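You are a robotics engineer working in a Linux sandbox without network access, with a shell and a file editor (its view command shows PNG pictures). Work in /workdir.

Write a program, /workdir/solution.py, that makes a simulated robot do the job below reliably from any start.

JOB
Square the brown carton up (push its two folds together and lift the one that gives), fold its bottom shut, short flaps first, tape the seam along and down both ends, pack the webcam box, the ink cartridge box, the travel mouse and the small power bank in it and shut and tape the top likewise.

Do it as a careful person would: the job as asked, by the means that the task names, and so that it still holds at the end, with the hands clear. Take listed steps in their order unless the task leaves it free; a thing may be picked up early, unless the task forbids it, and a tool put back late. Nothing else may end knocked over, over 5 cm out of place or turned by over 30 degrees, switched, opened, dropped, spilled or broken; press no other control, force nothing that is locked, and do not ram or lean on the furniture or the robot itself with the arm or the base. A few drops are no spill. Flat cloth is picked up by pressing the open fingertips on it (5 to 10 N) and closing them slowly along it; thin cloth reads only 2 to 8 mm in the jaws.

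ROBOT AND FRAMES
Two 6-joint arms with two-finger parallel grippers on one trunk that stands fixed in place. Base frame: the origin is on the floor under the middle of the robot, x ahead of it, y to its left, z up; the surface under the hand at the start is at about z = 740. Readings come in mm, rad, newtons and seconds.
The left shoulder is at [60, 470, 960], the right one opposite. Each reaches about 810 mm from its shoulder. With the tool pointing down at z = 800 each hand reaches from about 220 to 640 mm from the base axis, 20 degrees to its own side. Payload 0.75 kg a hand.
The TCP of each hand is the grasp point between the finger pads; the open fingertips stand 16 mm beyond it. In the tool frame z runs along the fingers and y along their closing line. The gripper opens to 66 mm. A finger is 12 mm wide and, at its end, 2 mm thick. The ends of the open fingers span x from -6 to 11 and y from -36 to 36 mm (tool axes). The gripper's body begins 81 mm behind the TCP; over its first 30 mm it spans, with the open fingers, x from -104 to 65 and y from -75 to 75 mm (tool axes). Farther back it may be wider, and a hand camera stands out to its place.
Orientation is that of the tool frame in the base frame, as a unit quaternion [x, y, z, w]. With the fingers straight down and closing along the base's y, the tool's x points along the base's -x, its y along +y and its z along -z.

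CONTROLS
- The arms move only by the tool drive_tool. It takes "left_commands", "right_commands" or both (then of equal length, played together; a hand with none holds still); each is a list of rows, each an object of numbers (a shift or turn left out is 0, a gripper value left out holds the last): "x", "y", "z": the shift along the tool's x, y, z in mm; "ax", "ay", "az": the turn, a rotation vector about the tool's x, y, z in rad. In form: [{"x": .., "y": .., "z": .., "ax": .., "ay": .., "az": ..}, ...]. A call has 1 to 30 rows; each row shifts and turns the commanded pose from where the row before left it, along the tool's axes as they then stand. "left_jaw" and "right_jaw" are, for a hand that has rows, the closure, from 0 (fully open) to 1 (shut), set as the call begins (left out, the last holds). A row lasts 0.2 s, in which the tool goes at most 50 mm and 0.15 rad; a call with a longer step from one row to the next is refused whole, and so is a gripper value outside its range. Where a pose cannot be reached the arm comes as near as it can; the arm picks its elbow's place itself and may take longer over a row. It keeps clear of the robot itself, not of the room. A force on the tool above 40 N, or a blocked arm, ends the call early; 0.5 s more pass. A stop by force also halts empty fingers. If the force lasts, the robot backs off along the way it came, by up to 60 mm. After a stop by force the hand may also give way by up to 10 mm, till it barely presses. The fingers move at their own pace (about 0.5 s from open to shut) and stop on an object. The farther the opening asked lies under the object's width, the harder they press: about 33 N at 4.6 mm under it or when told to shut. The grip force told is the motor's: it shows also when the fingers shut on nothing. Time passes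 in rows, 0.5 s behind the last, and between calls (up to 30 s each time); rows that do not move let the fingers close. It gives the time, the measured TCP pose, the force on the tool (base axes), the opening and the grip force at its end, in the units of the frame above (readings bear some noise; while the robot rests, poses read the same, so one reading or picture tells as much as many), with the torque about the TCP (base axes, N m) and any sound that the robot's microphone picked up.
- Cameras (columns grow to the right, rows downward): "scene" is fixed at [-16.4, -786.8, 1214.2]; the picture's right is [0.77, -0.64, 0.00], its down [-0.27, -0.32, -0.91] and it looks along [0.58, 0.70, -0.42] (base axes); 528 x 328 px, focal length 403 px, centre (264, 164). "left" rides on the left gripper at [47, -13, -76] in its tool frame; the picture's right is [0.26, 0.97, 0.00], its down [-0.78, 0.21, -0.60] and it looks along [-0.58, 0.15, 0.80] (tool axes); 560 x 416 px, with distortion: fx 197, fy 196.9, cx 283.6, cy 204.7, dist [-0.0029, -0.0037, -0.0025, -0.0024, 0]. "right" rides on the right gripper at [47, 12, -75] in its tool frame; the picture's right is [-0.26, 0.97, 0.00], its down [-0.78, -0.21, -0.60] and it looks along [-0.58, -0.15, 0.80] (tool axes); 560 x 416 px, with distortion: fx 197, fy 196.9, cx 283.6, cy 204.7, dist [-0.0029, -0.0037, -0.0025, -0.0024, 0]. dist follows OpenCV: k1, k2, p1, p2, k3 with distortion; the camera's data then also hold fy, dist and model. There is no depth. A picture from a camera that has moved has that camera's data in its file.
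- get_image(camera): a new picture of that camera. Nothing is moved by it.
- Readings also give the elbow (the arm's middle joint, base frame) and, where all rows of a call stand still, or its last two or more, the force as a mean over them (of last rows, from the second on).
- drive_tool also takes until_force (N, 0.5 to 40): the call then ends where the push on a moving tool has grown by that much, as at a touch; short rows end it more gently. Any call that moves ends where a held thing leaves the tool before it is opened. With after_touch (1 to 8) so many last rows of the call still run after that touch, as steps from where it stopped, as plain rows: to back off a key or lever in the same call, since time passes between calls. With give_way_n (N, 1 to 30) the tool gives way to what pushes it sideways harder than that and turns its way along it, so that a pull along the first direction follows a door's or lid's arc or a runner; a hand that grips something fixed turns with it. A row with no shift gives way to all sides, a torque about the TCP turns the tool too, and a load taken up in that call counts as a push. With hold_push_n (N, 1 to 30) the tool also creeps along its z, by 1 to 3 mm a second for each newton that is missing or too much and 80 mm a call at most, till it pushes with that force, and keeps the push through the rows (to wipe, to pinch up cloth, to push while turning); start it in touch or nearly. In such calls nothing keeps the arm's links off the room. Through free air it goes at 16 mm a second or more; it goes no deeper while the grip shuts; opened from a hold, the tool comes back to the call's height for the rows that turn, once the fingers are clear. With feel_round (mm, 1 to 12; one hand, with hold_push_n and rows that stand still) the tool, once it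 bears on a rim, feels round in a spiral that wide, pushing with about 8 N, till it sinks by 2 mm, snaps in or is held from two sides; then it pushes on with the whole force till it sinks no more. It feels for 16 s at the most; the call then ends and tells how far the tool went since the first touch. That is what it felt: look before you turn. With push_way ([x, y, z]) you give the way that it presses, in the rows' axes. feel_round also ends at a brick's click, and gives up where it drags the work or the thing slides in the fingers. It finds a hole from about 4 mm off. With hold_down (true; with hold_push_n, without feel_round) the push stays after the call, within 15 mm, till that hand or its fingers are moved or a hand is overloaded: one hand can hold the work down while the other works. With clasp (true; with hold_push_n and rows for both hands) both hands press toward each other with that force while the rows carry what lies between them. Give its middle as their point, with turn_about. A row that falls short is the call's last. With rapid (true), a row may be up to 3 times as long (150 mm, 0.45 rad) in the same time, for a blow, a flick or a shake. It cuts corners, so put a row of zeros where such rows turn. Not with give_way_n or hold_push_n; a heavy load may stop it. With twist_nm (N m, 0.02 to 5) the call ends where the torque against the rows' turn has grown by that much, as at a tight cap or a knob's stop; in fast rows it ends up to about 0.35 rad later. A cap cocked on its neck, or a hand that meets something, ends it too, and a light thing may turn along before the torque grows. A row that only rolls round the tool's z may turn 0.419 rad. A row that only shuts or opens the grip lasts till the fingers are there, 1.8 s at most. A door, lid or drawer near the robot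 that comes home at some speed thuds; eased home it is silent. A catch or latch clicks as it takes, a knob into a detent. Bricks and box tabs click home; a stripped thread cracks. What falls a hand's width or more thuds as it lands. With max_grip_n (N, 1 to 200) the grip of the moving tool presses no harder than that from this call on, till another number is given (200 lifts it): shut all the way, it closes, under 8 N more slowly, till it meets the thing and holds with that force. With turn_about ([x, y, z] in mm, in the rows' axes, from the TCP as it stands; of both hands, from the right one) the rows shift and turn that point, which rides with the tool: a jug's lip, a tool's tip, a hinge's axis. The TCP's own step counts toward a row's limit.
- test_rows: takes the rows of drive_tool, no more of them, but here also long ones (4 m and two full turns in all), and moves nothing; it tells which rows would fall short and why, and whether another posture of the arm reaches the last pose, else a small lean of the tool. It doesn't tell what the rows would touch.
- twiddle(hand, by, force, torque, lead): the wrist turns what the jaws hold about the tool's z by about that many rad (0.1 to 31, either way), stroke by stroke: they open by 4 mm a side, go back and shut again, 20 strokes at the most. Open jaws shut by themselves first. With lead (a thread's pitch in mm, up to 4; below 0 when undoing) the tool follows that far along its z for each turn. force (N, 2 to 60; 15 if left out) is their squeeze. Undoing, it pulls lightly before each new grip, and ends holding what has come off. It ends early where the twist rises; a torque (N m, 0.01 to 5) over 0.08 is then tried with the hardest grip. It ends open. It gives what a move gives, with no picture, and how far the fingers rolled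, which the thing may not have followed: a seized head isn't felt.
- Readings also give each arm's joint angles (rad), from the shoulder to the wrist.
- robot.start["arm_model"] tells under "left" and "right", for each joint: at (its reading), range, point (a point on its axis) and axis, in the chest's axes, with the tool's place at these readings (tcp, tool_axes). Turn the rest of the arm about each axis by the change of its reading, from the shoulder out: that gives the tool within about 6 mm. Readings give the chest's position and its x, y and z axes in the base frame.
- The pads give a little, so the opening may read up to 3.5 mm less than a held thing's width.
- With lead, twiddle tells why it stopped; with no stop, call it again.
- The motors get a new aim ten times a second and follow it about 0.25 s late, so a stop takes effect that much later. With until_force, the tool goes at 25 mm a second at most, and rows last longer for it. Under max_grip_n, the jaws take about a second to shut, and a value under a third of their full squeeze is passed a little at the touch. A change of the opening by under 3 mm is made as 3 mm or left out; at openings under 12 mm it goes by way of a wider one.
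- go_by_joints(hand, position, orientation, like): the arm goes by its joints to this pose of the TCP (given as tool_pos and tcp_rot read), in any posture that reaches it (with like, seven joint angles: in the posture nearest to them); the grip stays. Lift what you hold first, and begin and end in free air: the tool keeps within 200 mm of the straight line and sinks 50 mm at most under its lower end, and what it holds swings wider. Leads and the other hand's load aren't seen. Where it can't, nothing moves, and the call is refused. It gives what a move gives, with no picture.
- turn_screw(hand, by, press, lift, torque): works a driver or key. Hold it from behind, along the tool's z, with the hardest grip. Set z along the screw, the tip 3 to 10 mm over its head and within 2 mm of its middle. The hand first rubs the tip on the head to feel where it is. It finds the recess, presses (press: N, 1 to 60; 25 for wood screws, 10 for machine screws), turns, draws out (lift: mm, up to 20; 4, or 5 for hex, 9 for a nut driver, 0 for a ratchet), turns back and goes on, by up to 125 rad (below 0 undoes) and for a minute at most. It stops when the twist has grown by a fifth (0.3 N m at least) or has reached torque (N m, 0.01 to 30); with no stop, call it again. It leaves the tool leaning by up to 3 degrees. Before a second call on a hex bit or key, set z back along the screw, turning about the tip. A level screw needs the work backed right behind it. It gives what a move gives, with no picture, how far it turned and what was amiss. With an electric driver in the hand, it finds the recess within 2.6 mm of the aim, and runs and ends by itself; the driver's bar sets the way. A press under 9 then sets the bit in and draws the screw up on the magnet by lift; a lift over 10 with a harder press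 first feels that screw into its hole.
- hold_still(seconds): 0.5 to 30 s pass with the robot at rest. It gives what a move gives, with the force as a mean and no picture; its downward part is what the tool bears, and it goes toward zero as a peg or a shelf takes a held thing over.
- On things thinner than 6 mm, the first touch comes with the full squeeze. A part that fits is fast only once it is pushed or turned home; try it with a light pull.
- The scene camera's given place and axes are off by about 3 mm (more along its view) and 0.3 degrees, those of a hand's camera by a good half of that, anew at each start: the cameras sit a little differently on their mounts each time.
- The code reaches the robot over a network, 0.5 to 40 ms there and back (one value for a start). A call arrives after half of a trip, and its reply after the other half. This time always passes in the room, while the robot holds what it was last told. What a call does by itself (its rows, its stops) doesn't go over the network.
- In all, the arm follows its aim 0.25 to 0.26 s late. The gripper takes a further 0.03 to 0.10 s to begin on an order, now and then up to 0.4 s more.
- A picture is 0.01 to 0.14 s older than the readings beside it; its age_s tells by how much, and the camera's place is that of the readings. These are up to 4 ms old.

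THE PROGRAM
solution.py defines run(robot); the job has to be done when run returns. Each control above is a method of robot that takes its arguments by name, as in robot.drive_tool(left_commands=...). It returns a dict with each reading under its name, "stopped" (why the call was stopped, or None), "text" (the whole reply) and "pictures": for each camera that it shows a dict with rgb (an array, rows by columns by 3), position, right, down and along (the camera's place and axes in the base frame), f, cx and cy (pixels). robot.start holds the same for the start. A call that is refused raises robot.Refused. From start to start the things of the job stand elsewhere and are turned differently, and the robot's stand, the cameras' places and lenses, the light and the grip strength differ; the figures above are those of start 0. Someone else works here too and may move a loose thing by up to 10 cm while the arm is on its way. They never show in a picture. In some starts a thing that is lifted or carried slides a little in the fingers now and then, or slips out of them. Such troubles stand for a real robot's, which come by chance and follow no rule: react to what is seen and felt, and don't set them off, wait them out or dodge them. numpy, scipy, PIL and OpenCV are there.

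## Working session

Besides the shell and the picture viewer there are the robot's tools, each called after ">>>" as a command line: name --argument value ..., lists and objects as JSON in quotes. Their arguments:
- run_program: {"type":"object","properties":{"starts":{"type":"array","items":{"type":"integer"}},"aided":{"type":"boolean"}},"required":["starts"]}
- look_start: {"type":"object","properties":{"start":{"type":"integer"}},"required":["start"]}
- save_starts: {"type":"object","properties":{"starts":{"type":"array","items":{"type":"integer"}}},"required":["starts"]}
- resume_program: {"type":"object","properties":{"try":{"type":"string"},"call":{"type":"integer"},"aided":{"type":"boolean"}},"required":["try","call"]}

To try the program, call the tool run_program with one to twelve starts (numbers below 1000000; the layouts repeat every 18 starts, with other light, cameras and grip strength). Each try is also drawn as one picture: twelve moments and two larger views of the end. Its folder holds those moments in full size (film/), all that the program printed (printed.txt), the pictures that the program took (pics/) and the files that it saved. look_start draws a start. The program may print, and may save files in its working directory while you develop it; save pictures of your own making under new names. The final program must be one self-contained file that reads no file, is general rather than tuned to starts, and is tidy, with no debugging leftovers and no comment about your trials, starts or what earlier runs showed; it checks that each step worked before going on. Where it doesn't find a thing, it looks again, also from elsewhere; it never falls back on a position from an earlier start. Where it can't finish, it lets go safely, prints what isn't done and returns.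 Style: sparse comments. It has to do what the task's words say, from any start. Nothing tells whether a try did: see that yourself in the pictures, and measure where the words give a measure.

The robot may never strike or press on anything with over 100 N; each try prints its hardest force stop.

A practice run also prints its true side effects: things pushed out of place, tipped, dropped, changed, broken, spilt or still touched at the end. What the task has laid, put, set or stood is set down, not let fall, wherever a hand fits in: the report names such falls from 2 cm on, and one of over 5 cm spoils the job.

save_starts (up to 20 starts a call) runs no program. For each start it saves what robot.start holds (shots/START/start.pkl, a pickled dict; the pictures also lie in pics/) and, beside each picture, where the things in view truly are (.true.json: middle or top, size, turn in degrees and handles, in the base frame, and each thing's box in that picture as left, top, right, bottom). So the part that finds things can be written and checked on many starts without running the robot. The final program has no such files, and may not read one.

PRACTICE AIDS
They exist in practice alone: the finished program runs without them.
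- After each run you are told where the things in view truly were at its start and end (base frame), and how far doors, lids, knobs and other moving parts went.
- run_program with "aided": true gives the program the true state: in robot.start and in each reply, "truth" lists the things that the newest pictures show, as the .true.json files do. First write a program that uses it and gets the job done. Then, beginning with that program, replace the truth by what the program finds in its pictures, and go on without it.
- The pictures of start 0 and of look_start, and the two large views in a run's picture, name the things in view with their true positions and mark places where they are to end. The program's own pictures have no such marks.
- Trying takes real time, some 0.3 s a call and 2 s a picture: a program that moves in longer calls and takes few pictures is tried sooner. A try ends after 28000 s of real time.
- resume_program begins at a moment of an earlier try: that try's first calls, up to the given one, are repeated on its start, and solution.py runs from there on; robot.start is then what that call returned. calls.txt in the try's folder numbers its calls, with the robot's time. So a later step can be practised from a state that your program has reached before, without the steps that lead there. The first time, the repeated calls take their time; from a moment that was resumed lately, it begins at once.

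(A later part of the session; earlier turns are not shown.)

```bash
cd /workdir; cat src/dev.py src/mk.py src/e.py; cat dev/j3.py; cat dev/j5.py; cat dev/l.sh dev/s.sh
```

```text
import pickle, time, zlib, base64, traceback, io
class Pk(pickle.Pickler):
    def persistent_id(s,o): return (type(o).__name__,o.__dict__) if type(o).__name__ in('Arm','Carton','Item') else None
class Unpk(pickle.Unpickler):
    def persistent_load(s,p): o=object.__new__(globals()[p[0]]);o.__dict__.update(p[1]);return o
def dumps(o): f=io.BytesIO();Pk(f).dump(o);return f.getvalue()
def loads(b): return Unpk(io.BytesIO(b)).load()
np.set_printoptions(precision=1, suppress=True, linewidth=220)
def log(*a):
    with open('log.txt','a') as f: print(*a,file=f)
class Spy:
    def __init__(s,r,n=0): s.r=r;s.start=r.start;s.n=s.n0=n;s.T={};s.shots=[];s.last={k:v for k,v in r.start.items() if k not in('pictures','truth')};s.note(r.start)
    def note(s,r):
        for t in r.get('truth') or []: s.T[t['name'].replace('brown carton ','')]=dict(t,n=s.n)
    def fresh(s): return {k:v for k,v in s.T.items() if v['n']>s.n0}
    def __getattr__(s,k):
        if k=='Refused': return s.r.Refused
        def call(**kw):
            s.n+=1;r=getattr(s.r,k)(**kw)
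            if k=='get_image':
                s.note(r);p=dict(r['pictures'][kw['camera']]);del p['rgb']
                s.shots.append(dict(n=s.n,n0=s.n0,camera=kw['camera'],pic=p,reply=s.last,T=s.fresh(),tag=TAG[0]))
            else:
                s.n0=s.n;s.last={k:v for k,v in r.items() if k not in('pictures','truth')}
                ex=[l for l in r['text'].split('\n') if 'stopped in' in l or 'out of reach' in l or 'heard' in l or 'left the' in l]
                if [e for e in ex if e.replace(',rip','')!='heard: rip'] or r['stopped']: log('   !!',s.n,r['clock'],(r['stopped'] or '')[:90],[e[:100] for e in ex if 'stopped in' not in e])
            return r
        return call
TAG=['']
def true_carton(T,guess):
    sh=T.get('right wall',T.get('left wall',{'now':guess.shear}))['now'];s=75*cos(sh);h=75*sin(sh)
    M={'front':(-s,h+1.5,50.5),'back':(s,-h-1.5,50.5),'left':(-111.5,0,47),'right':(111.5,0,47)};P=[];Q=[];A=[]
    for n,m in M.items():
        for e,k in(('top',1),('bottom',-1)):
            t=T.get('%s %s flap'%(n,e))
            if t: P.append(vec(*m)*(1,1,k));Q.append(t['pivot']);A.append(t['now'])
    if len(P)<3: return None
    P=np.array(P);Q=np.array(Q);R=Rotation.align_vectors(Q-Q.mean(0),P-P.mean(0))[0].as_matrix();C=Q.mean(0)-R@P.mean(0)
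    S=max((np.diag(vec(*d)) for d in((1,1,1),(-1,-1,1),(1,-1,-1),(-1,1,-1))),key=lambda S:np.trace(guess.pose[1].T@R@S))
    up,lo=list(guess.upper),list(guess.lower)
    for p,a in zip(P@S,A):
        i=(0 if p[0]<0 else 1) if abs(p[0])>100 else (2 if p[1]>0 else 3)
        (up if p[2]>0 else lo)[i]=a
    return Carton((C,R@S),sh if S[2,2]>0 else 180-sh,tuple(up),tuple(lo))
def show(c): return 'none' if c is None else '%s yaw %.1f tilt %.0f sh %.0f up %s lo %s'%(c.pose[0],c.yaw,min(np.degrees(np.arccos(np.clip(np.abs(c.pose[1][2]),0,1)))),c.shear,np.round(c.upper).astype(int).tolist(),np.round(c.lower).astype(int).tolist())
def true_roller(T,hand):
    g=T.get('blue tape gun')
    if not g: return None
    h=vec(*g['handles'][0]);d=unit(vec(*g['centre'])-h);v0=-hand[1][:,1]
    p=unit(v0-d*(v0@d));k=np.arctan2(17.5,95.25);u=d*np.cos(k)-p*np.sin(k);v=p*np.cos(k)+d*np.sin(k)
    return h,np.c_[u,v,np.cross(u,v)]
_fit=fit;QUAL=[0]
def fit(*a,**k):
    r=_fit(*a,**k);QUAL[0]=r[1];return r
class Dev(Job):
    OVERRIDE=False;depth=0
    def say(s,*a): r=s.body.robot;log('  %d %.0fs'%(r.n,r.last['clock']),*a)
    def mark(s,what,**k):
        r=s.body.robot;s.marks.append(dict(n=r.n,n0=r.n0,what=what,tag=TAG[0],carton=s.carton,**k))
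    def checked(s,what,f,views,*a,**k):
        if s.depth: return f(views,*a,**k)
        s.depth=1;err=None;t=time.process_time();s.mark(what,args=a,kw=k)
        try: out=f(views,*a,**k)
        except Setback as e: err=e
        finally: s.depth=0
        c=s.carton;tr=true_carton(s.body.robot.fresh(),c)
        s.say(what,'q %.2f cpu %.1f'%(QUAL[0],time.process_time()-t),err or '',show(c))
        if tr:
            d=c.pose[0]-tr.pose[0];dy=wrap(c.yaw-tr.yaw);fl=max([abs(c.upper[i]-tr.upper[i]) for i in a[0]]) if what=='flaps' else 0
            bad=err or norm(d[:2])>10 or abs(dy)>4 or fl>10 or (what=='shear' and abs(c.shear-tr.shear)>6)
            log('        BAD err',d,'%.1f'%dy,'true',show(tr)) if bad else log('            err',d[:2],'%.1f'%dy,*(('sh %.0f'%tr.shear,np.round(tr.upper)) if what!='locate' else ()))
            if bad and s.OVERRIDE and norm(turn_between(tr.pose[1],rot(EZ,tr.yaw-c.yaw)@c.pose[1]))<12:
                s.carton=replace(tr,pose=(tr.pose[0],rot(EZ,tr.yaw-c.yaw)@c.pose[1]),upper=tr.upper if what=='flaps' else c.upper,lower=c.lower)
                return {'locate':s.carton,'shear':tr.shear}.get(what) or min(tr.upper[i] for i in a[0])
        if err: raise err
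        return out
    def locate(s,*a,**k): return s.checked('locate',super().locate,*a,**k)
    def see_shear(s,*a,**k): return s.checked('shear',super().see_shear,*a,**k)
    def see_flaps(s,*a,**k): return s.checked('flaps',super().see_flaps,*a,**k)
    def peek(s,what):
        s.body.robot.get_image(camera='scene');s.say(what,'true',show(true_carton(s.body.robot.fresh(),s.carton)),'F',s.body.reply['left_force'],s.body.reply['right_force'])
    def see_item(s,name,views,reach):
        s.mark('item',item=s.items[name],reach=reach);t=time.process_time();it=super().see_item(name,views,reach);tr=s.body.robot.fresh().get(name)
        s.say('item',name[:6],reach,'cpu %.1f'%(time.process_time()-t),it and (it.pose[0][:2].round().tolist(),round(heading(it.pose[1][:,0]))),
              tr and it and ('err',(it.pose[0]-tr['centre'])[:2].round().tolist(),round(wrap(heading(it.pose[1][:,0])-tr['yaw']-90*(tr['size'][0]<tr['size'][1]),180)),tr['tilt']) or tr and tr['centre'])
        return it
    def still_there(s,item,views):
        s.mark('still',item=item);ok=super().still_there(item,views);tr=s.body.robot.fresh().get(item.name)
        s.say('still',ok,'q %.2f'%QUAL[0],tr and (item.pose[0]-tr['centre'])[:2]);return ok
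    def is_packed(s,name):
        ok=super().is_packed(name);s.mark('packed',item=s.items[name]);T=s.body.robot.fresh();t=T.get(name);c=true_carton(T,s.carton) or s.carton
        s.say('packed',name[:6],ok,t and ((placed(vec(*t['centre']),inverse(c.pose))+50.5*EZ).round().tolist(),t['tilt']));return True
    def tape_cover(s,views):
        s.mark('tape');r=super().tape_cover(views);s.say('tape',r);return r
    def see_gun(s):
        super().see_gun();t=s.body.robot.fresh().get('blue tape gun');s.say('gun at',s.gun[0][:2],round(heading(s.gun[1][:,0])),'true',t and t['handles'][0])
    def gunerr(s):
        h=s.body.pose('right');g=true_roller(s.body.robot.fresh(),h)
        if g:
            c=true_carton(s.body.robot.fresh(),s.carton) or s.carton;X,Y,_=c.pose[1].T;u=g[1][:,0];t=joined(inverse(h),g)
            log('        err true',placed(placed(ROLLER,g),inverse(c.pose)).round()-50*EZ,'box',(s.carton.pose[0]-c.pose[0])[:2].round(),round(s.carton.yaw-c.yaw,1))
            return t
    def see_gun_in_hand(s,views):
        s.mark('gun',held=s.held);m=s.roller();p=s.pivot_of(s.held);s.held=h=super().see_gun_in_hand(views);g=joined(s.body.pose('right'),h);X,Y,_=s.carton.pose[1].T;u=g[1][:,0]
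        s.say('gun q %.2f'%QUAL[0],'seen',s.roller().round(),'was',m.round(),'piv %.0f/%.0f'%(p,s.pivot_of(h)),'lean %.0f side %.0f'%(np.degrees(np.arctan2(u@X,-u[2])),np.degrees(np.arcsin(u@Y))));s.gunerr()
        return h
    def roll(s,*a,**k):
        r=super().roll(*a,**k);s.say('roll',[np.round(x).tolist() for x in a[-1]],s.body.heard.replace('heard: ','') or '-',s.roller().round(),'op %.1f'%s.body.opening('right'))
        if PEEK and abs(a[-1][0])>120: s.body.look('scene');s.gunerr()
        return r
    def miss(s,hand,flap,along,angle,out):
        r=super().miss(hand,flap,along,angle,out);b=s.body
        if PEEK:
            if b.robot.n==b.robot.n0: b.robot.get_image(camera='scene')
            c=true_carton(b.robot.fresh(),s.carton)
            if c:
                d=placed(vec(*TIP),b.pose(hand))-c.on_flap(flap,0,0,along)
                t='%s%d %.0f>%.0f m%.0f,%.0f r%.0f'%(hand[0],flap,angle,c.upper[flap],r@s.carton.flap_way(flap,angle+90),r@s.carton.flap_way(flap,angle),d@c.flap_way(flap,c.upper[flap]))
                if s.bn==b.robot.n: open('log.txt','a').write('        err '+t+'\n')
                else: log('   b',b.robot.n,'box',((c.pose[0]-s.carton.pose[0])@s.carton.pose[1])[:2].round().astype(int),'%.0f sh%.0f'%(c.yaw-s.carton.yaw,c.shear),t)
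                s.bn=b.robot.n
        return r
    bn=0
    def checkpoint(j,n,nxt):
        r=j.body.robot;TAG[0]=n;log('==',n,'call',r.n,'clock',r.last['clock'],'real %.0f'%(time.time()-j.t0))
        if n in j.saved: return
        j.saved.add(n)
        open('ck_%s.txt'%n,'wb').write(base64.b64encode(zlib.compress(dumps(dict(n=r.n,next=nxt,job={k:v for k,v in j.__dict__.items() if k not in('body','left','right','marks','plan','OVERRIDE','saved','t0','last','leans','fails')},body={k:v for k,v in j.body.__dict__.items() if k not in('robot','reply')})))))
        j.dump()
        if n==j.last: raise StopIteration
    def dump(j):
        b=j.body;r=b.robot
        open('data.pkl','wb').write(dumps(dict(shots=r.shots,T=r.T,start=r.last,marks=j.marks,gains=b.gains,cal=[(a.offsets,a.mount) for a in b.arms.values()]+[b.scene_mount])))
    def seal(j):
        n='seal2' if j.carton.lower[0] else 'seal';j.checkpoint(n,n);super().seal()
    def recover(j,trouble):
        tb=traceback.extract_tb(trouble.__traceback__) if isinstance(trouble,Exception) else []
        j.say('SETBACK',str(trouble)[:80],'@',' '.join('%s:%d'%(f.name,f.lineno) for f in tb if f.name not in('complete','play','go','checked','roll'))[-110:])
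        j.body.look(*CAMERAS);j.carton and log('    true',show(true_carton(j.body.robot.fresh(),j.carton)))
        j.fails+=1
        if j.fails>MAXFAIL: raise StopIteration
        super().recover(trouble)
PEEK=True;MAXFAIL=4
NAMES='survey clear square stand close tip stand2 pack close2 tidy'.split()
def devrun(robot,resume=None,first=None,last=None,override=False):
    st=loads(zlib.decompress(base64.b64decode(resume))) if resume and robot.start['clock']>1 else None
    r=Spy(robot,st['n'] if st else 0);j=Dev(r);j.OVERRIDE=override;j.marks=[];b=j.body;j.saved=set();j.t0=time.time();j.last=last;j.fails=0
    if st:
        j.__dict__.update(st['job']);b.__dict__.update(st['body']);j.left,j.right=b.arms.values();first=first or st['next'];j.backdrop=j.backdrop if j.backdrop is not None else np.zeros((0,3))
        if first in('tip','stand2','pack','close2','seal2'): j.gun_home=j.gun_home or j.gun
    else: first='survey'
    try:
        if first.startswith('seal'):
            j.carton=replace(j.carton,shear=90);first=first.replace('seal','close')
            try: j.seal()
            except Setback as e: j.recover(e)
            j.saved.add(first)
        for n,(_,f) in list(zip(NAMES,j.steps()))[NAMES.index(first):]:
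            j.checkpoint(n,n)
            if not j.complete(f): log('GAVE UP',n);break
        else: log('DONE',show(true_carton(r.T,j.carton)))
    except StopIteration: pass
    except Exception:
        log('FAILED',TAG[0],traceback.format_exc()[-700:])
    log('end call',r.n,'clock',r.last['clock'],'real %.0f'%(time.time()-j.t0));j.dump()
"""python src/mk.py [RUN:STEP ...] [first=STEP] [last=STEP] [ov] [x=extra.py]"""
import sys,glob,subprocess
a=[x.split(':') for x in sys.argv[1:] if ':' in x];k=dict(x.split('=') for x in sys.argv[1:] if '=' in x);ck={}
for run,step in a:
    d=glob.glob('/workdir/runs/%s'%run)[0];l=[l.split() for l in open(d+'/log.txt') if l.startswith("== "+step+" ")][0]
    ck[float(l[5])]=open(d+'/ck_%s.txt'%step).read();print(run,step,'call',l[3])
open('/workdir/src/e.py','w').write('def run(robot):\n    ck=%r\n    devrun(robot,ck and ck[min(ck,key=lambda t:abs(t-robot.start["clock"]))],%r,%r,%r)\n'%(ck,k.get('first'),k.get('last'),'ov' in sys.argv))
subprocess.run([sys.executable,'/workdir/src/build.py','dev.py']+([k['x']] if 'x' in k else [])+['e.py'],check=True)
def run(robot):
    ck={827.8: 'eJztnA10FOW5x3fJho+KQKAI2NNrQMRoWy4iWOWqs5KiyApU2lANp+JudpJJ2OyG/TDBD26pJiF1qqijtp4WoRRspdIjlyNyjzgBrNKL1MqHaAU/ELU1fiCUFlta7n4l2ezO7MzuvLPP7vL/cQ5kdmbe9/88v3lnNsnqD2wP7+9niXKXVCFavdJsTz/R5uVbgpJYGuCdnsmSWNLgc0mR3f1rnP6gzyuJ/StjX0RetDX5ArwknuMNNTYtmbiwxufnJzaGPMF6p9/vXCKJgxf6+RqfNxD0h2qC0kPhYaNHSuIArzt2yEOSw9IqVVpdUrs0T6pwWB0lrZJwtljqDi5p4iOn9Ku9XOpYHttbIlqvlObMmTPrdJjoXw5LUHJ1VI4+fmLodxYOb7FXlX5ldcvvL++8NMKO5XYpvFsYLAyNzCKU9czhKGmThDEdlTN3Bp85cv9NXdyTAyvltpXvcJY4v4lty7+P77ek5SgXmact0jaBd/olR7VYGmpq4v3h2aqjf26K9NTja054qToohdqkG8UBgfo6Ici7JWFAuKfCIIW4rdGwo6dcc8u3Kza02P8xpurRK2d9t9Mz3SZfNuJezSI3jVj7xYtbu7hDw1tb1n/wdk8xb8S25Wfj+/UVKVzgqBYmxKqYHylMqKhwWGJ/ekoKOoP14YtEvZbokE3N9tjYV3dG/ylvj9Yi2lxOP69w8qbZy6zhAOeI/VyXJF4UdypdFNM3DbGmrwgAAAAAAAAAAAAAAAAAAAAAAAAAAAAAAAAAAKAfKzAAOkgMBBADAcRAADF4jBIDAcRAADEQQIwZAiA1A5g3C98hZ4YJAnoHZjluscJaQMJgEKAHxgL6DAYDOjBXAAxowlyA+hZQAgKIgQBiTBYAA1qwFWCBgExhLSD9NkgBAogxWwAMaGCuACwBTSCAGAggxoiAlJ/7pw4FAVpkK0Dxo4lKAhQGj74GMzGyFKD82VB9AtD6RLITYNEvwFi84sd0ASmvqHx9ppKVAEv2KwA9TyLXAkASTAUQfB9Q8IILewWkXAGFR0ELSF2ChYe5AsztjsI9sPCAAGIggBgIIMZUASY3BwIUBCQbMBxQO4aZU5gPUwEKS8BoPh0xzJzCfCCAmAIWUBSPAAigpoAF4BakR4CJ7cEKwC2IAYUvwMQZcoGpAnAH0sZsAeb1BwJoV4DS9IUIBBDDWkDycUbzaWcwbYbcYKoAE98FKU5fiGAFEMNUQPJQprYHAiCABawF5PwbMfMmyA0sBaS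MhRWgjfH+qwtQ6E/KdqZzK6fIfhRysoqfTkDSHSk3AgpYAfNbkLqP2GvJA2U6t3IGCLCmPhUVOqO1nXUGCLCqCUj7VIYAhgJUfEBAerIKn7UAPANSMH0FJJ+ZPFDmkRUiFLCB3ArQWBBZRyhgBcwFJB+UdKaRrEkjFYcBpgKSj2LZ8PQZCtcAOwG5Ran/BWmgQAUo978QDWQXm7zo4hKQ3VmURav1vwANQAAxEEBMlqFpa1bv/xkjwEpaMwT0nJp3AgrOgLHMNCWn639BCjASGgIMYjh07ktO2/8zT0Du/6dhEEBL+v4XVi1WCCCHUejeQZSGsyR+ZUn3or6pICB1CC20jmU2m7Facg+DzPrbz0JAMa4ABkMY6klGGYxOlm+YLkDnEDqnggCVIQyvAZ1TKX4aouAFmP8QVv6MSs8AmXw7bVB13pEbASntSf+BOQOzGSuFAAahMxaQ+mktZgIMlkKA6QL6HKAyQEY/0Suu/rMQ0D2Meku0BGSWoaj6z0hAnyb0aUls9PQNyixDcfWfiQD1liR3SOXtEBsBRsuggUFy3f1XbVcmGYqr/bl+G6rWMMMCjFVACYP02QvomVt3hiLrvpV4BVh63yVlPZex7PQwqCFrAQlz6/1ZUJF130q7AowKMBY7T2BQSLYCEpqoL0MRtp9OgDVzAUXYfSvpLShDAUXZfkoBCb3UFaEo219AAhJPLSYIBfQ+f3REsCT+mM9Y3vyCQT3ZCUjspS4Bxdl/uhXQp5kZvQ01ljbfYFAREwH634caTJtv5IsA3ZMZDJt3MLioDAno+1PRM5C8EJDRL+WLjDwQwCCC8YDxt1ndZ5gZJzUcgyEMKTBZgNF86sFZiGJQvJ7+pquiYAUo1ZJVOnMLTL+fTQQj+RiSbTpzC9QUYDas2qtNtunMLRACNNOZWqDGfoNzG8/HkmzTmVqgxgEG5zaejyVZpzOxwNgBpJ8nZNpjzWKzSWdigYrHWzP8L4NNzMeWbNOZV6DBkdmQo+5nWS6DNjFOxBzlNPkkwKxngLFhmaGcpSckBJiNuoCk33Qmpy94AXlioE+D4690/w6it899Du3eqVYVBGSCmoDE/SlHW9PWxViAsfoK4xaUGMgSfQ9sSTgg9XCr+rcvVqyAzOhJk/R3dF/sAGvyEujeBwEMUArW08foAVZFASqnqwwJAaqoCkjsaN/D+76kUBMEZEBC17tv/pZEAZbUw63JjUkpCQL0kygg4SWFp3PP0Qpykl6AAP0kCEi49/TZZUl2k3hW8jBW1ZKzTsemwHwX0BurN55F+cpOOk9tnOSXsk7HuMB8FaD1hib5Vq96oNqLWadjVGB+ClCPl9ro5OgJ29qHQIAyaQUk3nkU32/23K6UzzVe75kuICGl2h6V9jOql0GfCl1A2p+86R0iLwUYHJcRervHgKzjmVWhsXEZkaPmZ1svg0YxzcOeXHU/y4IZdIptIObkqPnZlsugUQ9XxANIQckl9m/2+dy8VxIGC0MdllZJKGuX5kkVDqtj0+xl1jZJcHRM3zQkl9clAAAAAAAAAAAAAAAAAAAAAAAAAAAAAAAAAABFjrEPBJ/pQAAxEEAMBBADAcRAADEQQAwEEAMBxEAAMRBADAQQAwHEQAAxEEAMBBADAcRAADEQQAwEEAMBxEAAMRBADAQQAwHEQAAxEEAMBBADAcRAADEQQAwEEAMBxEAAMRBADAQQAwHEQAAxEEAMBBADAcRAADEQQAwEEAMBxEAAMRBADAQQAwHEQAAxEEAMBBADAcRAADEQQAwEEAMBxEAAMRBADAQQAwHEQAAxEEAMBBADAcRAADEQQAwEEAMBxEAAMRBADAQQAwHEQAAxEEAMBBADAcRAADEQQAwEEAMBxEAAMRBADAQQAwHEQAAxEEAMBBADAcRAADEQQAwEEAMBxEAAMRBADAQQAwHEQAAxEEAMBBADAcRAADEQQAwEEAMBxEAAMRBADAQQAwHEQAAxEEAMBBADAcRAADEQQAwEEAMBxEAAMRBADAQQAwHEQAAxEEAMBBADAcRAADEQQAwEEAMBxEAAMRBADAQQAwHEQAAxEEAMBBADAcRAADEQQAwEEAMBxEAAMRBADAQQAwHEQAAxEEAMBBADAcRAADEQQAwDAQ+vGhz7QgpKLrGkLuSVhMHCUIelVRLK2qV5UoXD6igJb4zpqBy9pcZjs0l32B+YOuo/505d0hk9ceBye+RchbMcJW3R82a+Pec91/idn3HL5y5YUP76Vq578rtj2/Jb8f3pox7lIvO0SeLAcMqFgq+RlwS3aBN4j1uaIw6ocfr99Xzky9L6IN8YkO6SKsSyeu+i8vCeoL/eXceXu3wtkmi7Prw7utfmdUYGaRD71/g8vpBfEvs3hfxNHj58UKD+dl5yVDvGOya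1hzdd4TElxwhxgN8X8rrD03QIg9QbJe30bXjqyFL7Dd/Y9/0xr/vt0fzl7ZqNalv82mP2ST75Fc+Y3UdP9zZkT2xbnh7fr69RoTbpRvFLzbyrxtkYLV1YFK5aaBR+KHjF0jo/z4dlNzmqHFMck9slwe8YKQTSltV196XTx3zut7tH7fzn2E36yzrX6Vo0848uecqxSS3/SCgrvi0/cWtsfwZlDQ76nbfxnvJGXyjA9xQmhQsr8YfthMu6xfFNx9hoWecKgeXpyjr3qq4PXqr4of1Pd18ePPJUg+6ynvrXqcDzt/+Se3TEL59e/EVvWY/FtuX18f0ZlDUs0Oj0eMqbfM28v9zl9C7qKW1dxFmzELkMw8W5HF93jIoWV6bh7PEbHaGpx1vsV7/6vZlTSwK6iyu/fdHP62c8JN83buSj4r97i4tvy6Pj+/UXFwqvLmfNorCd+8MVrRMawtehtELs7/aFXMGA9H1JLHXzTUFBcljEfi6vNHthv1B44fncS2KL1emPL2qbh68NSmLJNf74Mg7Uu8OL0yoODAi+kMfN+9Pcw2K55sT6cOtd9nhV0X6IA3y1tQE+HCb1/P6x8yftdb7wxCX3viSPe2LXgdUDt8ufX3iJfdXhQ9yq1wJXBN54l9twr3eQa+gn8oLrXnx5+LdKO6PjloYvU28wzahvTntjuDhmPXfRWdINgaVHub89+WC/WWcfl0cenrXq2A17uFekTVt2vD6fW13W0rxAfCDa1egFU+qvrxPCI++IXCW/m3U6jPCi7uo7E6sXdqvn++vMz3YP+u2r8txlm//75i1/4E40nbdt2l2b5ZtXt098/sM/cw84HxnmbP+L3Fg69pXruZPRfMI+9fGue+H0og9u65IHzZ+3Zv+4jXLH3bs6R87p1zn5im0X3bPjV9zG8ZVLfVtWcu3rAmWrOtb21BsSzwrU8F5+oVZDTz85ctiEv78rX/gNqXPUidfkW186vX/IjHPs23Z+7c6q8me5sR9N+tkfd63hdo697sT4wGYupqnOWe+NXmPCdvUe3jfxsc37fvIJ9yffYzs2vvwZt23SBMnbHLvShYPq513sX717797PuOGjl5WNXvY5t/b5bVuX1ByLTx0tK8112/z1vbsXXX6Ma1hSufTqdce4//pQemTIQ7GzQ2KJs75RK/esZ/71wv/tCtov7dpv+Sc3wb7GNuNLP274kead4OL1P513+OMj8m//2rj5vl+/x1nfO1F7vv0g94OPR9V+deLb3J4PfROunfYX7sHWn9itZ70ub/zbtL9vbT0sP/zceO7U/MflLb/ZUNYy4iM5didI16Hzr333gDRssf3jmu2nDweEzr0TZ2+b+t4K7YTndd2y+4WDcu3xA85Pl30kN8xYuXYyv5+7cuGKU29N+kB+2vXMsCUfvss9/83JbznOPsTd79luW2s7LC+8gx/dsfhn8up59+we5+1OGL7p1PmcHq12PntV9eKhnwTtp0YcXXeQv9B+YtWLVTdfod3O0ydb7bYpR+Sujd5TD9Yc4a65kPvuyVkHuTvnf3Hi8f95hxv//ppXDv36z9wTVY0z1tUckG+7/s6Tz1Uf7rnRzmwfefPSy/S0c+VLLx9dc/Fi+6t1dRfc8R9C5wrbsPaVe7TbOdNywZiBP35Lvqilalyl9SPZUWWtvcm9n/vR/4rVc2e/L58MDX7uzbWHufFPHd/+/r5DXPqEkXt4vVNzVVker3I/PWRgp+XQZauO7tsjW6yW6lvmjlQLGz9r2td2WSs+/VyuHuE//7zrDnDr99q/Wlvxpo7mKD+vvqwxn9pzrqdUj8/pVivV0t1hi9qtovuIhrrwe/vowh7kcwWCzhoPH3lApunDVUdtn/672X7PoCNXL/7W5M7572wZtHW39jvz+0b8ovHb+7q4DeKvbv/do2/3POU3xrblFfH9+p7yGn17Z0H8ufMd+5Q9DcLPK2bZY+c5xVKBd/rdkjgy+u+0cn99U/yrgNfZJIVCE/8fckNDhw=='}
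    devrun(robot,ck and ck[min(ck,key=lambda t:abs(t-robot.start["clock"]))],None,'tidy',False)
exec(open('/workdir/dev/off.py').read())
D=pickle.load(open('/workdir/v/flaps.pkl','rb'));L=lambda a:','.join('%.0f'%x for x in a);t0=time.process_time()
for r,m,W,tr in D:
    j=Job.__new__(Job);j.carton=m['carton'];idx=m['args'][0]
    try: j.see_flaps(W,*m['args'])
    except Setback as e: print(e)
    c=j.carton;bad=[i for i in idx if abs(c.upper[i]-tr.upper[i])>8 and (i>1 or max(tr.upper[2:])<40)]
    print('%s %d%s %s'%(r,m['n'],'t' if c.lower[0] else 'b',L(idx).replace(',','')),('BAD was %s got %s true %s d%s sh%.0f/%.0f\n'%(L(m['carton'].upper),L(c.upper),L(tr.upper),L((c.pose[0]-tr.pose[0])[:2]),c.shear,tr.shear)) if bad else 'ok |',end='')
print(time.process_time()-t0)
import pickle,numpy as np
O=pickle.load(open('/workdir/v/curves.pkl','rb'));A=np.arange(-10,131,5)
for name,k in(('all4',0),('all2.5',2),('tip4',4),('tip2.5',6)):
  for off in(0.1,0.15,0.25,0.35,0.45):
    bad=[];M=[]
    for r,n,i,was,tr,ni,R in O:
        s=R[:,k]-off*R[:,k+1];s=np.where((A>95)&(i>1),-999,s);a=A[s.argmax()];near=np.abs(A-tr)<=16;m=s[near].max()-s[~near].max();M.append(m)
        if abs(a-tr)>16: bad.append('%s:%d/%d %d>%d(%.0f)'%(r,n,i,tr,a,m))
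    print(name,off,len(bad),len(O),'margin p10 %.0f p50 %.0f'%tuple(np.percentile(M,[10,50])),' '.join(bad) if len(bad)<9 else '')
#!/bin/bash
# l.sh RUN [from-step]
for f in /workdir/runs/$1*/log.txt; do echo "#### $f"; awk -v s="$2" 's==""||f||$0~"^== "s" "{f=1;print}' $f | grep -v '^  File\|^    [~^]\|^    [a-z]\|^ *[~^]*$' | sed 's/ cpu [0-9.]*//; s/ tilt 0//; s/ lo \[0, 0, 0, 0\]//; s/  */ /g; s/, /,/g' | awk '/^ err/{printf " %s",$0;next}{printf "\n%s",$0}' | cut -c1-210; echo; done
#!/bin/bash
for f in /workdir/runs/$1*/log.txt; do echo "#### $(basename $(dirname $f))"; grep -E '^==|SETBACK|BAD|!!|FAILED|DONE|GAVE|^end|Error|packed|tape ' $f | sed 's/ cpu [0-9.]*//; s/ tilt 0//; s/ lo \[.*//; s/  */ /g; s/, /,/g; s/ clock [0-9.]*//; s/ real [0-9]*//' | awk '/^==/{printf " [%s %s]",$2,$4;next}{printf "\n%s",substr($0,1,170)}'; echo; done
```

```bash
cd /workdir; cat src/p3_views.py; cat dev/j2.py; cat dev/j4.py; cat dev/off.py
```

```text
# ---------------------------------------------------------------- pictures

class View:
    """A picture without distortion, with its camera's calibrated pose."""

    def __init__(self, body, camera, picture):
        self.camera = camera
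        self.focal = vec(picture['f'], picture.get('fy', picture['f']))
        self.centre = vec(picture['cx'], picture['cy']) - 0.5
        lens = np.r_[np.c_[np.diag(self.focal), self.centre], [EZ]]
        self.rgb = cv2.undistort(np.maximum(picture['rgb'], 1), lens, vec(*picture.get('dist', [0] * 5)))
        self.given = vec(*picture['position']), frame(vec(*picture['along']), vec(*picture['down']))
        self.joints = {hand: body.joints(hand) for hand in HANDS}
        self.openings = {hand: body.opening(hand) for hand in HANDS}
        self.gain = body.gains[camera]
        self.place(body)
        self.clear = self.unhidden(body)
        self.blurred = {}

    def place(self, body):
        pose, mount = self.given, body.scene_mount
        if self.camera in HANDS:
            arm = body.arms[self.camera]
            pose, mount = arm.carry(pose, self.joints[self.camera], arm.offsets), arm.mount
        self.position, self.axes = pose[0] + pose[1] @ mount[:3], pose[1] @ rot(mount[3:])

    def project(self, points):
        local = (points - self.position) @ self.axes
        depth = local[..., 2:]
        return np.where(depth > 5, self.centre + self.focal * local[..., :2] / np.maximum(depth, 5), -1e4)

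    def rays(self, pixels):
        flat = (pixels - self.centre) / self.focal
        return unit(np.c_[flat, np.ones(len(flat))] @ self.axes.T)

    def outline(self, points):
        """The outline of a convex lump, cut off in front of the camera."""
        depth = (points - self.position) @ self.axes[:, 2] - 10
        cuts = [a + (b - a) * da / (da - db) for (a, da), (b, db) in combinations(zip(points, depth), 2)
                if da * db < 0] if depth.min() < 0 else []
        points = np.array(list(points[depth > 0]) + cuts)
        return cv2.convexHull(self.project(points).round().astype(np.int32)) if len(points) else None

    def unhidden(self, body):
        hidden = (self.rgb.max(axis=2) == 0).astype(np.uint8)
        for hand, arm in body.arms.items():
            _, points, pose = arm.chain(self.joints[hand] + arm.offsets)
            parts = [placed(part, pose) for part in hand_parts(self.openings[hand])]
            if hand == self.camera:
                parts = parts[:2]
            else:
                link = corners((-32, 32), (-32, 32), (-32, 32))
                parts += [np.r_[points[1] + link, points[2] + link], np.r_[points[2] + link, points[3] + link]]
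            for outline in map(self.outline, parts):
                if outline is not None:
                    cv2.fillConvexPoly(hidden, outline, 1)
        hidden[[0, -1]] = hidden[:, [0, -1]] = 1
        return cv2.dilate(hidden, np.ones((7, 7), np.uint8)) == 0

    def read(self, image, points):
        """The values of an image of this view at a table of points."""
        return cv2.remap(image.astype(np.float32, copy=False), self.project(points).astype(np.float32), None,
                         cv2.INTER_LINEAR)

    def shades(self):
        return np.log(cv2.GaussianBlur(self.rgb * self.gain, None, 0.8) + 6).astype(np.float32)

    def edges(self, blur):
        """Thin edges as vectors at twice their normal's angle, spread over some pixels."""
        if not self.blurred:
            channels = self.shades() @ vec((0.3, 0.5, 0.2), (1.5, 0, -1.5), (1, -2, 1)).T
            dy, dx = np.gradient(channels, axis=(0, 1))
            field = ((dx + 1j * dy) ** 2).sum(axis=2)
            power, across = np.abs(field).astype(np.float32), np.exp(0.5j * np.angle(field))
            grid = np.dstack(np.meshgrid(*map(np.arange, power.shape[::-1])))
            beside = [cv2.remap(power, (grid + side * np.dstack([across.real, across.imag])).astype(np.float32), None,
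                                cv2.INTER_LINEAR) for side in (1, -1)]
            field *= self.clear * (power >= np.maximum(*beside)) / (power + 0.022 ** 2)
            self.blurred[0] = np.dstack([field.real, field.imag]).astype(np.float32)
        if blur not in self.blurred:
            self.blurred[blur] = cv2.GaussianBlur(self.blurred[0], None, blur) * np.float32(2.5 * blur)
        return self.blurred[blur]


def matches(views):
    """Pixels of pairs of views that show the same spot."""
    sift, found = cv2.SIFT_create(2500, 4, 0.012), []
    for view in views:
        grey = cv2.resize(cv2.cvtColor(view.rgb, cv2.COLOR_RGB2GRAY), None, fx=2, fy=2, interpolation=cv2.INTER_CUBIC)
        keys, marks = sift.detectAndCompute(grey, cv2.resize(view.clear.astype(np.uint8), None, fx=2, fy=2))
        if len(keys) > 20:
            pixels = np.array([key.pt for key in keys]) / 2 - 0.375
            found.append((view, pixels, np.sqrt(marks / marks.sum(axis=1, keepdims=True))))
    pairs = []
    for (a, pixels_a, marks_a), (b, pixels_b, marks_b) in combinations(found, 2):
        unlike = 2 - 2 * marks_a @ marks_b.T
        nearest = np.partition(unlike, 1, axis=1)
        good = nearest[:, 0] < 0.55 * nearest[:, 1]
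        pa, pb = pixels_a[good], pixels_b[unlike.argmin(axis=1)[good]]
        good = np.abs(parallax_error(a, b, pa, pb)) < 30
        if good.sum() >= 12:
            pa, pb = pa[good], pb[good]
            good = cv2.findEssentialMat((pa - a.centre) / a.focal, (pb - b.centre) / b.focal, np.eye(3), cv2.RANSAC,
                                        0.999, 0.005)[1]
            if good is not None and good.sum() >= 10:
                good = np.flatnonzero(good)
                good = good[::len(good) // 80 + 1]
                pairs.append((a, b, pa[good], pb[good]))
    return pairs


def parallax_error(a, b, pixels_a, pixels_b):
    """By how many pixels the rays of two views miss each other."""
    base, rays_a, rays_b = unit(a.position - b.position), a.rays(pixels_a), b.rays(pixels_b)
    normal = np.cross(base, rays_a)
    return 200 * (normal * rays_b).sum(axis=1) / np.sqrt((normal ** 2 + np.cross(base, rays_b) ** 2).sum(axis=1) + 1e-4)


def triangulate(a, b, pixels_a, pixels_b):
    rays_a, rays_b = a.rays(pixels_a), b.rays(pixels_b)
    normal = np.cross(rays_a, rays_b)
    spread = (normal ** 2).sum(axis=1)
    range_ = (np.cross(b.position - a.position, rays_b) * normal).sum(axis=1) / (spread + 1e-9)
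    good = (spread > 0.02) & (np.abs(parallax_error(a, b, pixels_a, pixels_b)) < 0.7)
    return (a.position + range_[:, None] * rays_a)[good]


def calibrate(body, views):
    """Finds the joint offsets and camera mounts under which all views agree, and gives the points seen twice."""
    spread = np.r_[np.tile([1, 0.6, 0.6, 2.5, 1, 2.5, 2, 2, 4, 0.2, 0.2, 0.2], 2), 3, 3, 6, 0.3, 0.3, 0.3]
    pairs = matches(views)
    if sum(len(pair[2]) for pair in pairs) < 200:
        raise Setback('too little is seen twice')

    def errors(x):
        left, right = body.arms.values()
        left.offsets, left.mount, right.offsets, right.mount, body.scene_mount = (x * spread).reshape(5, 6)
        for view in views:
            view.place(body)
        return np.concatenate([parallax_error(*pair) for pair in pairs])

    x = np.zeros(len(spread))
    for scale in np.r_[np.geomspace(8, 0.4, 14), [0.4] * 4]:
        error = errors(x)
        slope = np.array([(errors(x + 0.01 * step) - error) / 0.01 for step in np.eye(len(x))]).T
        weighted = slope.T / (1 + (error / scale) ** 2) / (4 * scale ** 2)
        x -= np.linalg.solve(weighted @ slope + np.eye(len(x)), weighted @ error + x)
    errors(x)
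    return np.concatenate([triangulate(*pair) for pair in pairs])
exec(open('/workdir/dev/off.py').read())
D=[]
for run in '074_start32 075_start36 075_start38 075_start39 075_start41 075_start43 075_start45 075_start49'.split():
  k=0
  for b,m,W,T in marks(run,'flaps'):
    tr=true_carton(T,m['carton']);k+=1
    if k>11 or tr is None: continue
    for w in W: w.T=None
    D.append((run[-2:],m,W,tr))
pickle.dump(D,open('/workdir/v/flaps.pkl','wb'))
exec(open('/workdir/dev/off.py').read())
D=pickle.load(open('/workdir/v/flaps.pkl','rb'));O=[];A=np.arange(-10,131,5)
for r,m,W,tr in D:
    j=Job.__new__(Job);j.carton=m['carton'];j.locate(W);c=replace(j.carton,upper=tuple(tr.upper))
    for i in m['args'][0]:
        if i<2 and max(tr.upper[2:])>40: continue
        R=[]
        for a in A:
            sh=c.folded(i,a).shape();own=sh[4+i];row=[]
            for g in (4,2.5):
                q,n=support(W,sh,c.pose,grain=g);row+=[q[0]*(n+10),n]
            for g in (4,2.5):
                P=own.points;tip=Lump(np.r_[P[[2,3,6,7]],0.99*P[[2,3,6,7]]+0.01*P[[1,0,5,4]]])
                q,n=support(W,[tip],c.pose,grain=g,screens=sh[:4+i]+sh[5+i:]);row+=[q[0]*(n+10),n]
            R.append(row)
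        O.append((r,m['n'],i,m['carton'].upper[i],tr.upper[i],len(m['args'][0]),np.array(R)))
    for w in W: w.blurred={}
pickle.dump(O,open('/workdir/v/curves.pkl','wb'))
import glob,pickle,sys,time,os
for f in sorted(glob.glob('/workdir/src/p[0-9]*.py')): exec(compile(open(f).read(),f,'exec'))
exec(compile(open('/workdir/src/dev.py').read(),'dev.py','exec'))
log=print
class FakeRobot:
    def __init__(s,start): s.start=start
def mkbody(d):
    b=Body(FakeRobot(d['start']))
    for a,(o,m) in zip(b.arms.values(),d['cal']): a.offsets,a.mount=o,m
    b.scene_mount=d['cal'][2]
    return b
def mkview(b,s):
    b.reply=s['reply'];p=dict(s['pic']);p['rgb']=cv2.imdecode(p['rgb'],1) if 'rgb' in p else cv2.imread(s['file'])[...,::-1].copy();v=View(b,s['camera'],p);v.T=s['T'];v.n=s['n'];v.n0=s.get('n0');v.tag=s['tag'];return v
def load(run,lo=0,hi=9999,tag=None):
    f=glob.glob('/workdir/runs/%s/data.pkl'%run)[0];d=loads(open(f,'rb').read());b=mkbody(d);b.dir=os.path.dirname(f);b.marks=d.get('marks');b.gains=d.get('gains',b.gains)
    F=sorted(glob.glob(b.dir+'/pics/*.png'),key=lambda f:int(os.path.basename(f).split('_')[0]))
    for s,f in zip(d['shots'][::-1],F[::-1]): s['file']=f
    return b,[mkview(b,s) for s in d['shots'] if lo<=s['n']<=hi and tag in(None,s['tag'])],d['T']
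def tile(ims,cols,out='/workdir/v/a.png',scale=1):
    if scale!=1: ims=[cv2.resize(i,None,fx=scale,fy=scale,interpolation=cv2.INTER_AREA if scale<1 else cv2.INTER_CUBIC) for i in ims]
    h=max(i.shape[0] for i in ims); w=max(i.shape[1] for i in ims)
    M=np.zeros((h*((len(ims)+cols-1)//cols),w*min(cols,len(ims)),3),np.uint8)
    for k,i in enumerate(ims): M[k//cols*h:k//cols*h+i.shape[0],k%cols*w:k%cols*w+i.shape[1]]=i
    cv2.imwrite(out,M[...,::-1])
def line(im,v,P,col=(255,255,0),closed=True,S=1):
    p=v.project(np.asarray(P,float))
    if (p>-9000).all(): cv2.polylines(im,[(((p+.5)*S-.5)*16).round().astype(np.int32)],closed,col,1,cv2.LINE_AA,4)
def drawbox(im,v,t,col=(255,255,0),S=1):
    h=vec(*t['size'])/2;R=rot(EZ,t['yaw']);c=vec(*t['centre'])
    for z in(-1,1): line(im,v,c+vec((-1,-1,z),(1,-1,z),(1,1,z),(-1,1,z))*h@R.T,col,S=S)

def overlay(v,lumps,pose,col=(255,255,0),im=None,screens=()):
    im=v.rgb.copy() if im is None else im
    for p in v.project(trace(v,lumps,pose,screens)[0]).round().astype(int): im[p[1],p[0]]=col
    return im
def label(im,t): im=im.copy();cv2.putText(im,str(t),(4,14),0,.5,(255,255,0),1,cv2.LINE_AA);return im
def marks(run,what):
    b,V,T=load(run)
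    for m in b.marks:
        if m['what'] in what.split():
            W=[v for v in V if m['n0']<v.n<=m['n']]
            if W: yield b,m,W,W[-1].T
def true_item(T,item):
    t=T.get(item.name)
    return t and replace(item,pose=(vec(*t['centre'][:2],740),rot(EZ,t['yaw']+90*(t['size'][0]<t['size'][1]))))
```

```bash
cd /workdir; dev/l.sh 078 | grep -v '^ b ' | head -60; dev/l.sh 077 | head -90
```

```text
#### /workdir/runs/078_start43/log.txt

== seal2 call 620 clock 828.0 real 0
 624 831s gun at [ 433.3 -403.3] -8 true [432.0,-404.0,769.0]
 638 858s locate q 0.80 [384.2 -20.2 792.4] yaw -28.1 sh 90 up [90,90,90,88] lo [90,90,90,90]  err [2.2 3.8] 1.9
 640 858s gun q 0.68 seen [116. -40. 62.] was [118. -20. 56.] piv 40/34 lean 3 side -7  err true [114. -34. 64.] box [2. 4.] 1.9
 644 862s gun q 0.56 seen [141. -1. 11.] was [141. -1. 11.] piv 34/34 lean -31 side -0  err true [138. 8. 13.] box [2. 4.] 2.1
 !! 647 866.4 ['heard: rip,snap,rip']
 647 866s roll [124,-36,-30,[-4.0,0.0]] rip,snap,rip [118. -6. -47.] op 22.5  err true [125. 3. -55.] box [2. 4.] 2.1
 !! 649 867.9 ['heard: snap,rip']
 649 868s roll [124,-2,-30,[-8,0]] snap,rip [102. 0. -15.] op 24.6  err true [126. 4. -37.] box [2. 4.] 2.1
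 656 874s gun q 0.61 seen [95. 7. 27.] was [95. -0. 31.] piv 34/36 lean -0 side 4  err true [94. 15. 30.] box [2. 4.] 2.2
 658 876s roll [86,12,0,[0,-15]] - [95. -2. 11.] op 21.8
 !! 659 878.3 ['heard: snap,rip']
 659 878s roll [25,12,0,[0,-15]] snap,rip [39. 2. 11.] op 21.6
 662 882s gun q 0.54 seen [42. -0. 13.] was [42. 2. 11.] piv 36/35 lean 3 side 2  err true [37. 5. 13.] box [-1. 6.] 1.6
 663 885s roll [-39,12,0,[0,-15]] rip [-24. 1. 13.] op 21.6
 665 885s gun q 0.57 seen [-24. -2. 10.] was [-24. 1. 13.] piv 35/35 lean 3 side -0  err true [-30. 4. 13.] box [-1. 7.] 1.8
 666 887s roll [-101,12,0,[0,-15]] rip [-83. 0. 11.] op 21.6
 670 893s gun q 0.56 seen [-150. 3. 13.] was [-146. 1. 11.] piv 35/35 lean 65 side 3  err true [-150. 0. 14.] box [2. 5.] 1.9
 !! 677 902.1 ['heard: snap,rip,snap,rip']
 677 902s roll [-124,-27,64,[6.0,0.0]] snap,rip,snap,rip [-112. -3. -37.] op 23.1  err true [-123. -15. -53.] box [1. 4.] 2.0
 679 904s roll [-124,-52,64,[9,0]] - [-101. 2. -42.] op 24.8  err true [-126. -22. -74.] box [1. 4.] 2.4
 !! 681 907.6 ['heard: snap']
== close2 call 690 clock 928.2 real 182
 694 933s flaps q 0.44 [385.5 -25.6 792.4] yaw -30.0 sh 90 up [88,18,76,71] lo [90,90,90,90]
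 BAD err [ 3.6 -2.8 0.1] -0.1 true [381.9 -22.8 792.3] yaw -29.9 sh 89 up [90,90,90,90] lo [90,90,90,90]
 704 952s locate q 0.46 [364.3 -60.6 792.4] yaw -29.0 sh 90 up [88,18,76,71] lo [90,90,90,90]  err [ 3.1 -1.9] -0.3
 715 965s flaps q 0.46 [360.7 -56.7 792.4] yaw -29.9 sh 90 up [88,18,70,71] lo [90,90,90,90]
 BAD err [-0.5 2. 0.1] -1.3 true [361.2 -58.7 792.3] yaw -28.7 sh 89 up [90,90,90,90] lo [90,90,90,90]
 727 977s flaps q 0.45 [366.1 -58.7 792.4] yaw -29.0 sh 90 up [88,18,93,56] lo [90,90,90,90]
 BAD err [4.8 0.1 0.1] -0.3 true [361.2 -58.7 792.3] yaw -28.7 sh 89 up [90,90,90,90] lo [90,90,90,90]
 727 977s SETBACK the long flaps have not folded @ shut:1782 close:1495 close_packed:1479 straddle:1442
 736 988s flaps q 0.42 [363.5 -64.5 792.4] yaw -32.1 sh 90 up [91,25,18,71] lo [90,90,90,90]
 BAD err [ 3.3 -1. 0.1] -1.1 true [360.2 -63.5 792.3] yaw -31.0 sh 89 up [90,90,90,90] lo [90,90,90,90]
 755 1004s SETBACK a flap is caught @ shut:1782 close:1495 close_packed:1470 fold_short_flaps:1415 bend:1403
 764 1014s flaps q 0.44 [359.2 -59.1 792.4] yaw -32.3 sh 90 up [114,4,76,71] lo [90,90,90,90]
 BAD err [ 3.2 -2.1 0.1] -0.5 true [356. -57. 792.2] yaw -31.8 sh 89 up [90,90,90,90] lo [90,90,90,90]
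 775 1028s flaps q 0.41 [356.3 -56.3 792.4] yaw -32.6 sh 90 up [114,4,68,71] lo [90,90,90,90]
 BAD err [0.3 0.7 0.1] -0.8 true [356. -57. 792.2] yaw -31.8 sh 89 up [90,90,90,90] lo [90,90,90,90]
 787 1040s flaps q 0.52 [346.9 -48.2 792.4] yaw -31.9 sh 90 up [114,4,65,54] lo [90,90,90,90]
 BAD err [-9.1 9.1 0.1] -0.3 true [356. -57.3 792.3] yaw -31.7 sh 89 up [90,90,90,90] lo [90,90,90,90]
 787 1040s SETBACK the long flaps have not folded @ shut:1782 close:1495 close_packed:1479 straddle:1442
 796 1052s flaps q 0.47 [357.8 -64.5 792.4] yaw -34.8 sh 90 up [109,23,120,69] lo [90,90,90,90]
 BAD err [ 2.8 -2. 0.1] -0.8 true [355. -62.5 792.2] yaw -34.0 sh 89 up [90,90,90,90] lo [90,90,90,90]
 806 1071s locate q 0.47 [372.7 -59.8 792.4] yaw -29.5 sh 90 up [109,23,120,69] lo [90,90,90,90]  err [ 2.7 -1.8] -0.5
 !! 817 1084.7 stopped in row 8 (left hand): the force on the tool passed its limit at 40 N (the readings []
 817 1085s SETBACK stopped in row 8 (left hand): the force on the tool passed its limit at 40 N (th @ shut:1782 close:1495 close_packed:1473 fold_long_flaps:1422 bend:1409
 826 1093s flaps q 0.47 [363.3 -56.3 792.4] yaw -27.6 sh 90 up [109,27,92,71] lo [90,90,90,90]
 BAD err [ 1.8 -1.8 0.1] -0.1 true [361.5 -54.5 792.2] yaw -27.5 sh 89 up [90,90,90,90] lo [90,90,90,90]
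 837 1107s flaps q 0.38 [363.6 -51.1 792.4] yaw -27.9 sh 90 up [109,27,93,71] lo [90,90,90,90]  err [2.1 3.4] -0.4 sh 89 [90. 90. 90. 90.]
 849 1119s flaps q 0.46 [376. -59.9 792.4] yaw -28.5 sh 90 up [109,27,91,54] lo [90,90,90,90]
 BAD err [14.5 -5.1 0.1] -0.8 true [361.5 -54.8 792.3] yaw -27.7 sh 89 up [90,90,90,90] lo [90,90,90,90]
 849 1119s SETBACK the long flaps have not folded @ shut:1782 close:1495 close_packed:1479 straddle:1442
end call 852 clock 1119.0 real 459

#### /workdir/runs/077_start43/log.txt

 624 831s gun at [ 432.7 -404.6] -7 true [432.0,-404.0,769.0]
true [113. -44. 70.] lean 3 side -10 piv 30 op 21.6 ff 25 model [113. -44. 70.]
653 far -8 4 rip - true [126. -2. -34.] lean -7 side -1 piv 31 op 22.3 ff 25 model [116. -4. -31.]
664 far -8 6 - - true [126. 2. -37.] lean -6 side -1 piv 31 op 23.1 ff 25 model [108. 3. -30.]
 !! 665 883.2 ['heard: snap']
675 far -8 8 rip - true [126. 5. -34.] lean -4 side -1 piv 31 op 24.4 ff 25 model [ 97. 5. -23.]
 !! 676 893.4 ['heard: snap']
685 far -8 12 rip - true [127. -2. -41.] lean 0 side -3 piv 31 op 27.3 ff 25 model [ 73. 7. -21.]
 !! 686 903.4 ['heard: snap']
 !! 697 912.8 ['heard: snap']
697 far -28 4 rip snap true [125. -6. -35.] lean -28 side -2 piv 34 op 22.3 ff 25 model [119. -3. -29.]
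 !! 706 921.8 ['heard: rip,snap']
706 far -28 6 rip rip,snap true [127. -1. -40.] lean -26 side -1 piv 36 op 23.5 ff 25 model [108. 1. -25.]
 !! 716 932.0 ['heard: snap']
716 far -28 8 rip snap true [125. -3. -44.] lean -24 side -2 piv 38 op 24.4 ff 25 model [102. 1. -24.]
 !! 727 943.7 ['heard: snap']
727 far -28 12 rip snap true [126. -2. -52.] lean -22 side -4 piv 41 op 26.9 ff 25 model [ 87. 8. -21.]
 !! 736 953.5 ['heard: rip,snap,rip']
dab rip,snap,rip true [127. -6. -58.] lean -15 side -3 piv 50 op 25.8 ff 25 model [ 93. 2. -38.]
-
round true [104. 11. 27.] lean -0 side 6 piv 53 op 21.8 ff 25 model [104. 11. 27.]
 !! 745 961.6 ['heard: snap,rip']
top snap,rip true [95. -7. 12.] lean -0 side 0 piv 52 op 21.8 ff 25 model [99. -1. 11.] rip
 !! 754 970.0 ['heard: snap']
rise 90 snap true [ 26. -5. 106.] lean -1 side 1 piv 51 op 21.8 ff 25 model [ 33. 4. 105.]
762 top 0 2 - - true [ 50. -12. 13.] lean -3 side -1 piv 51 op 21.8 ff 25 model [58. -1. 11.]
767 top 0 4 - - true [54. -9. 12.] lean -2 side -0 piv 51 op 21.8 ff 25 model [61. 0. 11.]
772 top 0 6 - - true [ 53. -13. 13.] lean -3 side -1 piv 50 op 21.8 ff 25 model [62. -1. 11.]
777 top 0 8 - - true [ 57. -15. 12.] lean -2 side -1 piv 50 op 21.8 ff 25 model [63. -3. 11.]
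782 top 10 15 - - true [ 58. -29. 12.] lean -1 side -3 piv 49 op 21.8 ff 25 model [ 66. -12. 10.]
787 top 15 15 - - true [ 56. -39. 13.] lean -2 side -4 piv 48 op 21.8 ff 25 model [ 67. -17. 10.]
792 top 20 15 - - true [ 57. -38. 12.] lean -2 side -2 piv 49 op 21.8 ff 25 model [ 67. -21. 13.]
798 top 28 15 - - true [ 57. -47. 12.] lean -2 side -2 piv 49 op 21.8 ff 26 model [ 67. -28. 12.]
 !! 805 1022.3 ['heard: rip,rip,rip']
true [-87. -4. 11.] lean 3 side -0 piv 47 op 21.8 ff 25 model [-86. 6. 11.]
 !! 814 1034.6 ['right hand out of reach,approached as far as the arm can: row 1 (row 1: the arm is stretched; short']
70 6 a pose was out of reach
 !! 815 1035.4 ['right hand out of reach,approached as far as the arm can: row 1 (row 1: joint 2 at its end (1 is at']
70 9 a pose was out of reach
 !! 816 1036.1 ['right hand out of reach,approached as far as the arm can: row 1 (row 1: joint 2 at its end (1 is at']
70 13 a pose was out of reach
 !! 825 1044.4 ['heard: snap,rip']
 !! 828 1047.0 ['heard: snap']
828 near 55 6 snap,rip snap true [-124. -3. -30.] lean 51 side -0 piv 46 op 23.3 ff 25 model [-109. 3. -13.]
 !! 838 1056.8 ['heard: snap']
838 near 55 9 rip snap true [-127. -19. -38.] lean 55 side -3 piv 41 op 25.4 ff 24 model [-112. -1. -26.]
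 !! 849 1068.2 ['heard: snap']
849 near 55 13 rip snap true [-127. -22. -32.] lean 50 side -4 piv 37 op 28.8 ff 25 model [-101. -0. -8.]
860 near 40 6 - - true [-124. 6. -24.] lean 39 side 3 piv 40 op 24.6 ff 26 model [-113. -1. -16.]
 !! 869 1086.8 ['heard: rip,snap']
872 near 40 9 rip,snap - true [-127. -1. -33.] lean 39 side 1 piv 38 op 25.8 ff 25 model [-109. 3. -20.]
 !! 878 1095.4 ['heard: rip,snap']
881 near 40 13 rip,snap - true [-129. -17. -29.] lean 35 side -3 piv 33 op 29.8 ff 25 model [-87. 2. -2.]
 892 1120s tape [1]
end call 896 clock 1123.2 real 556
```

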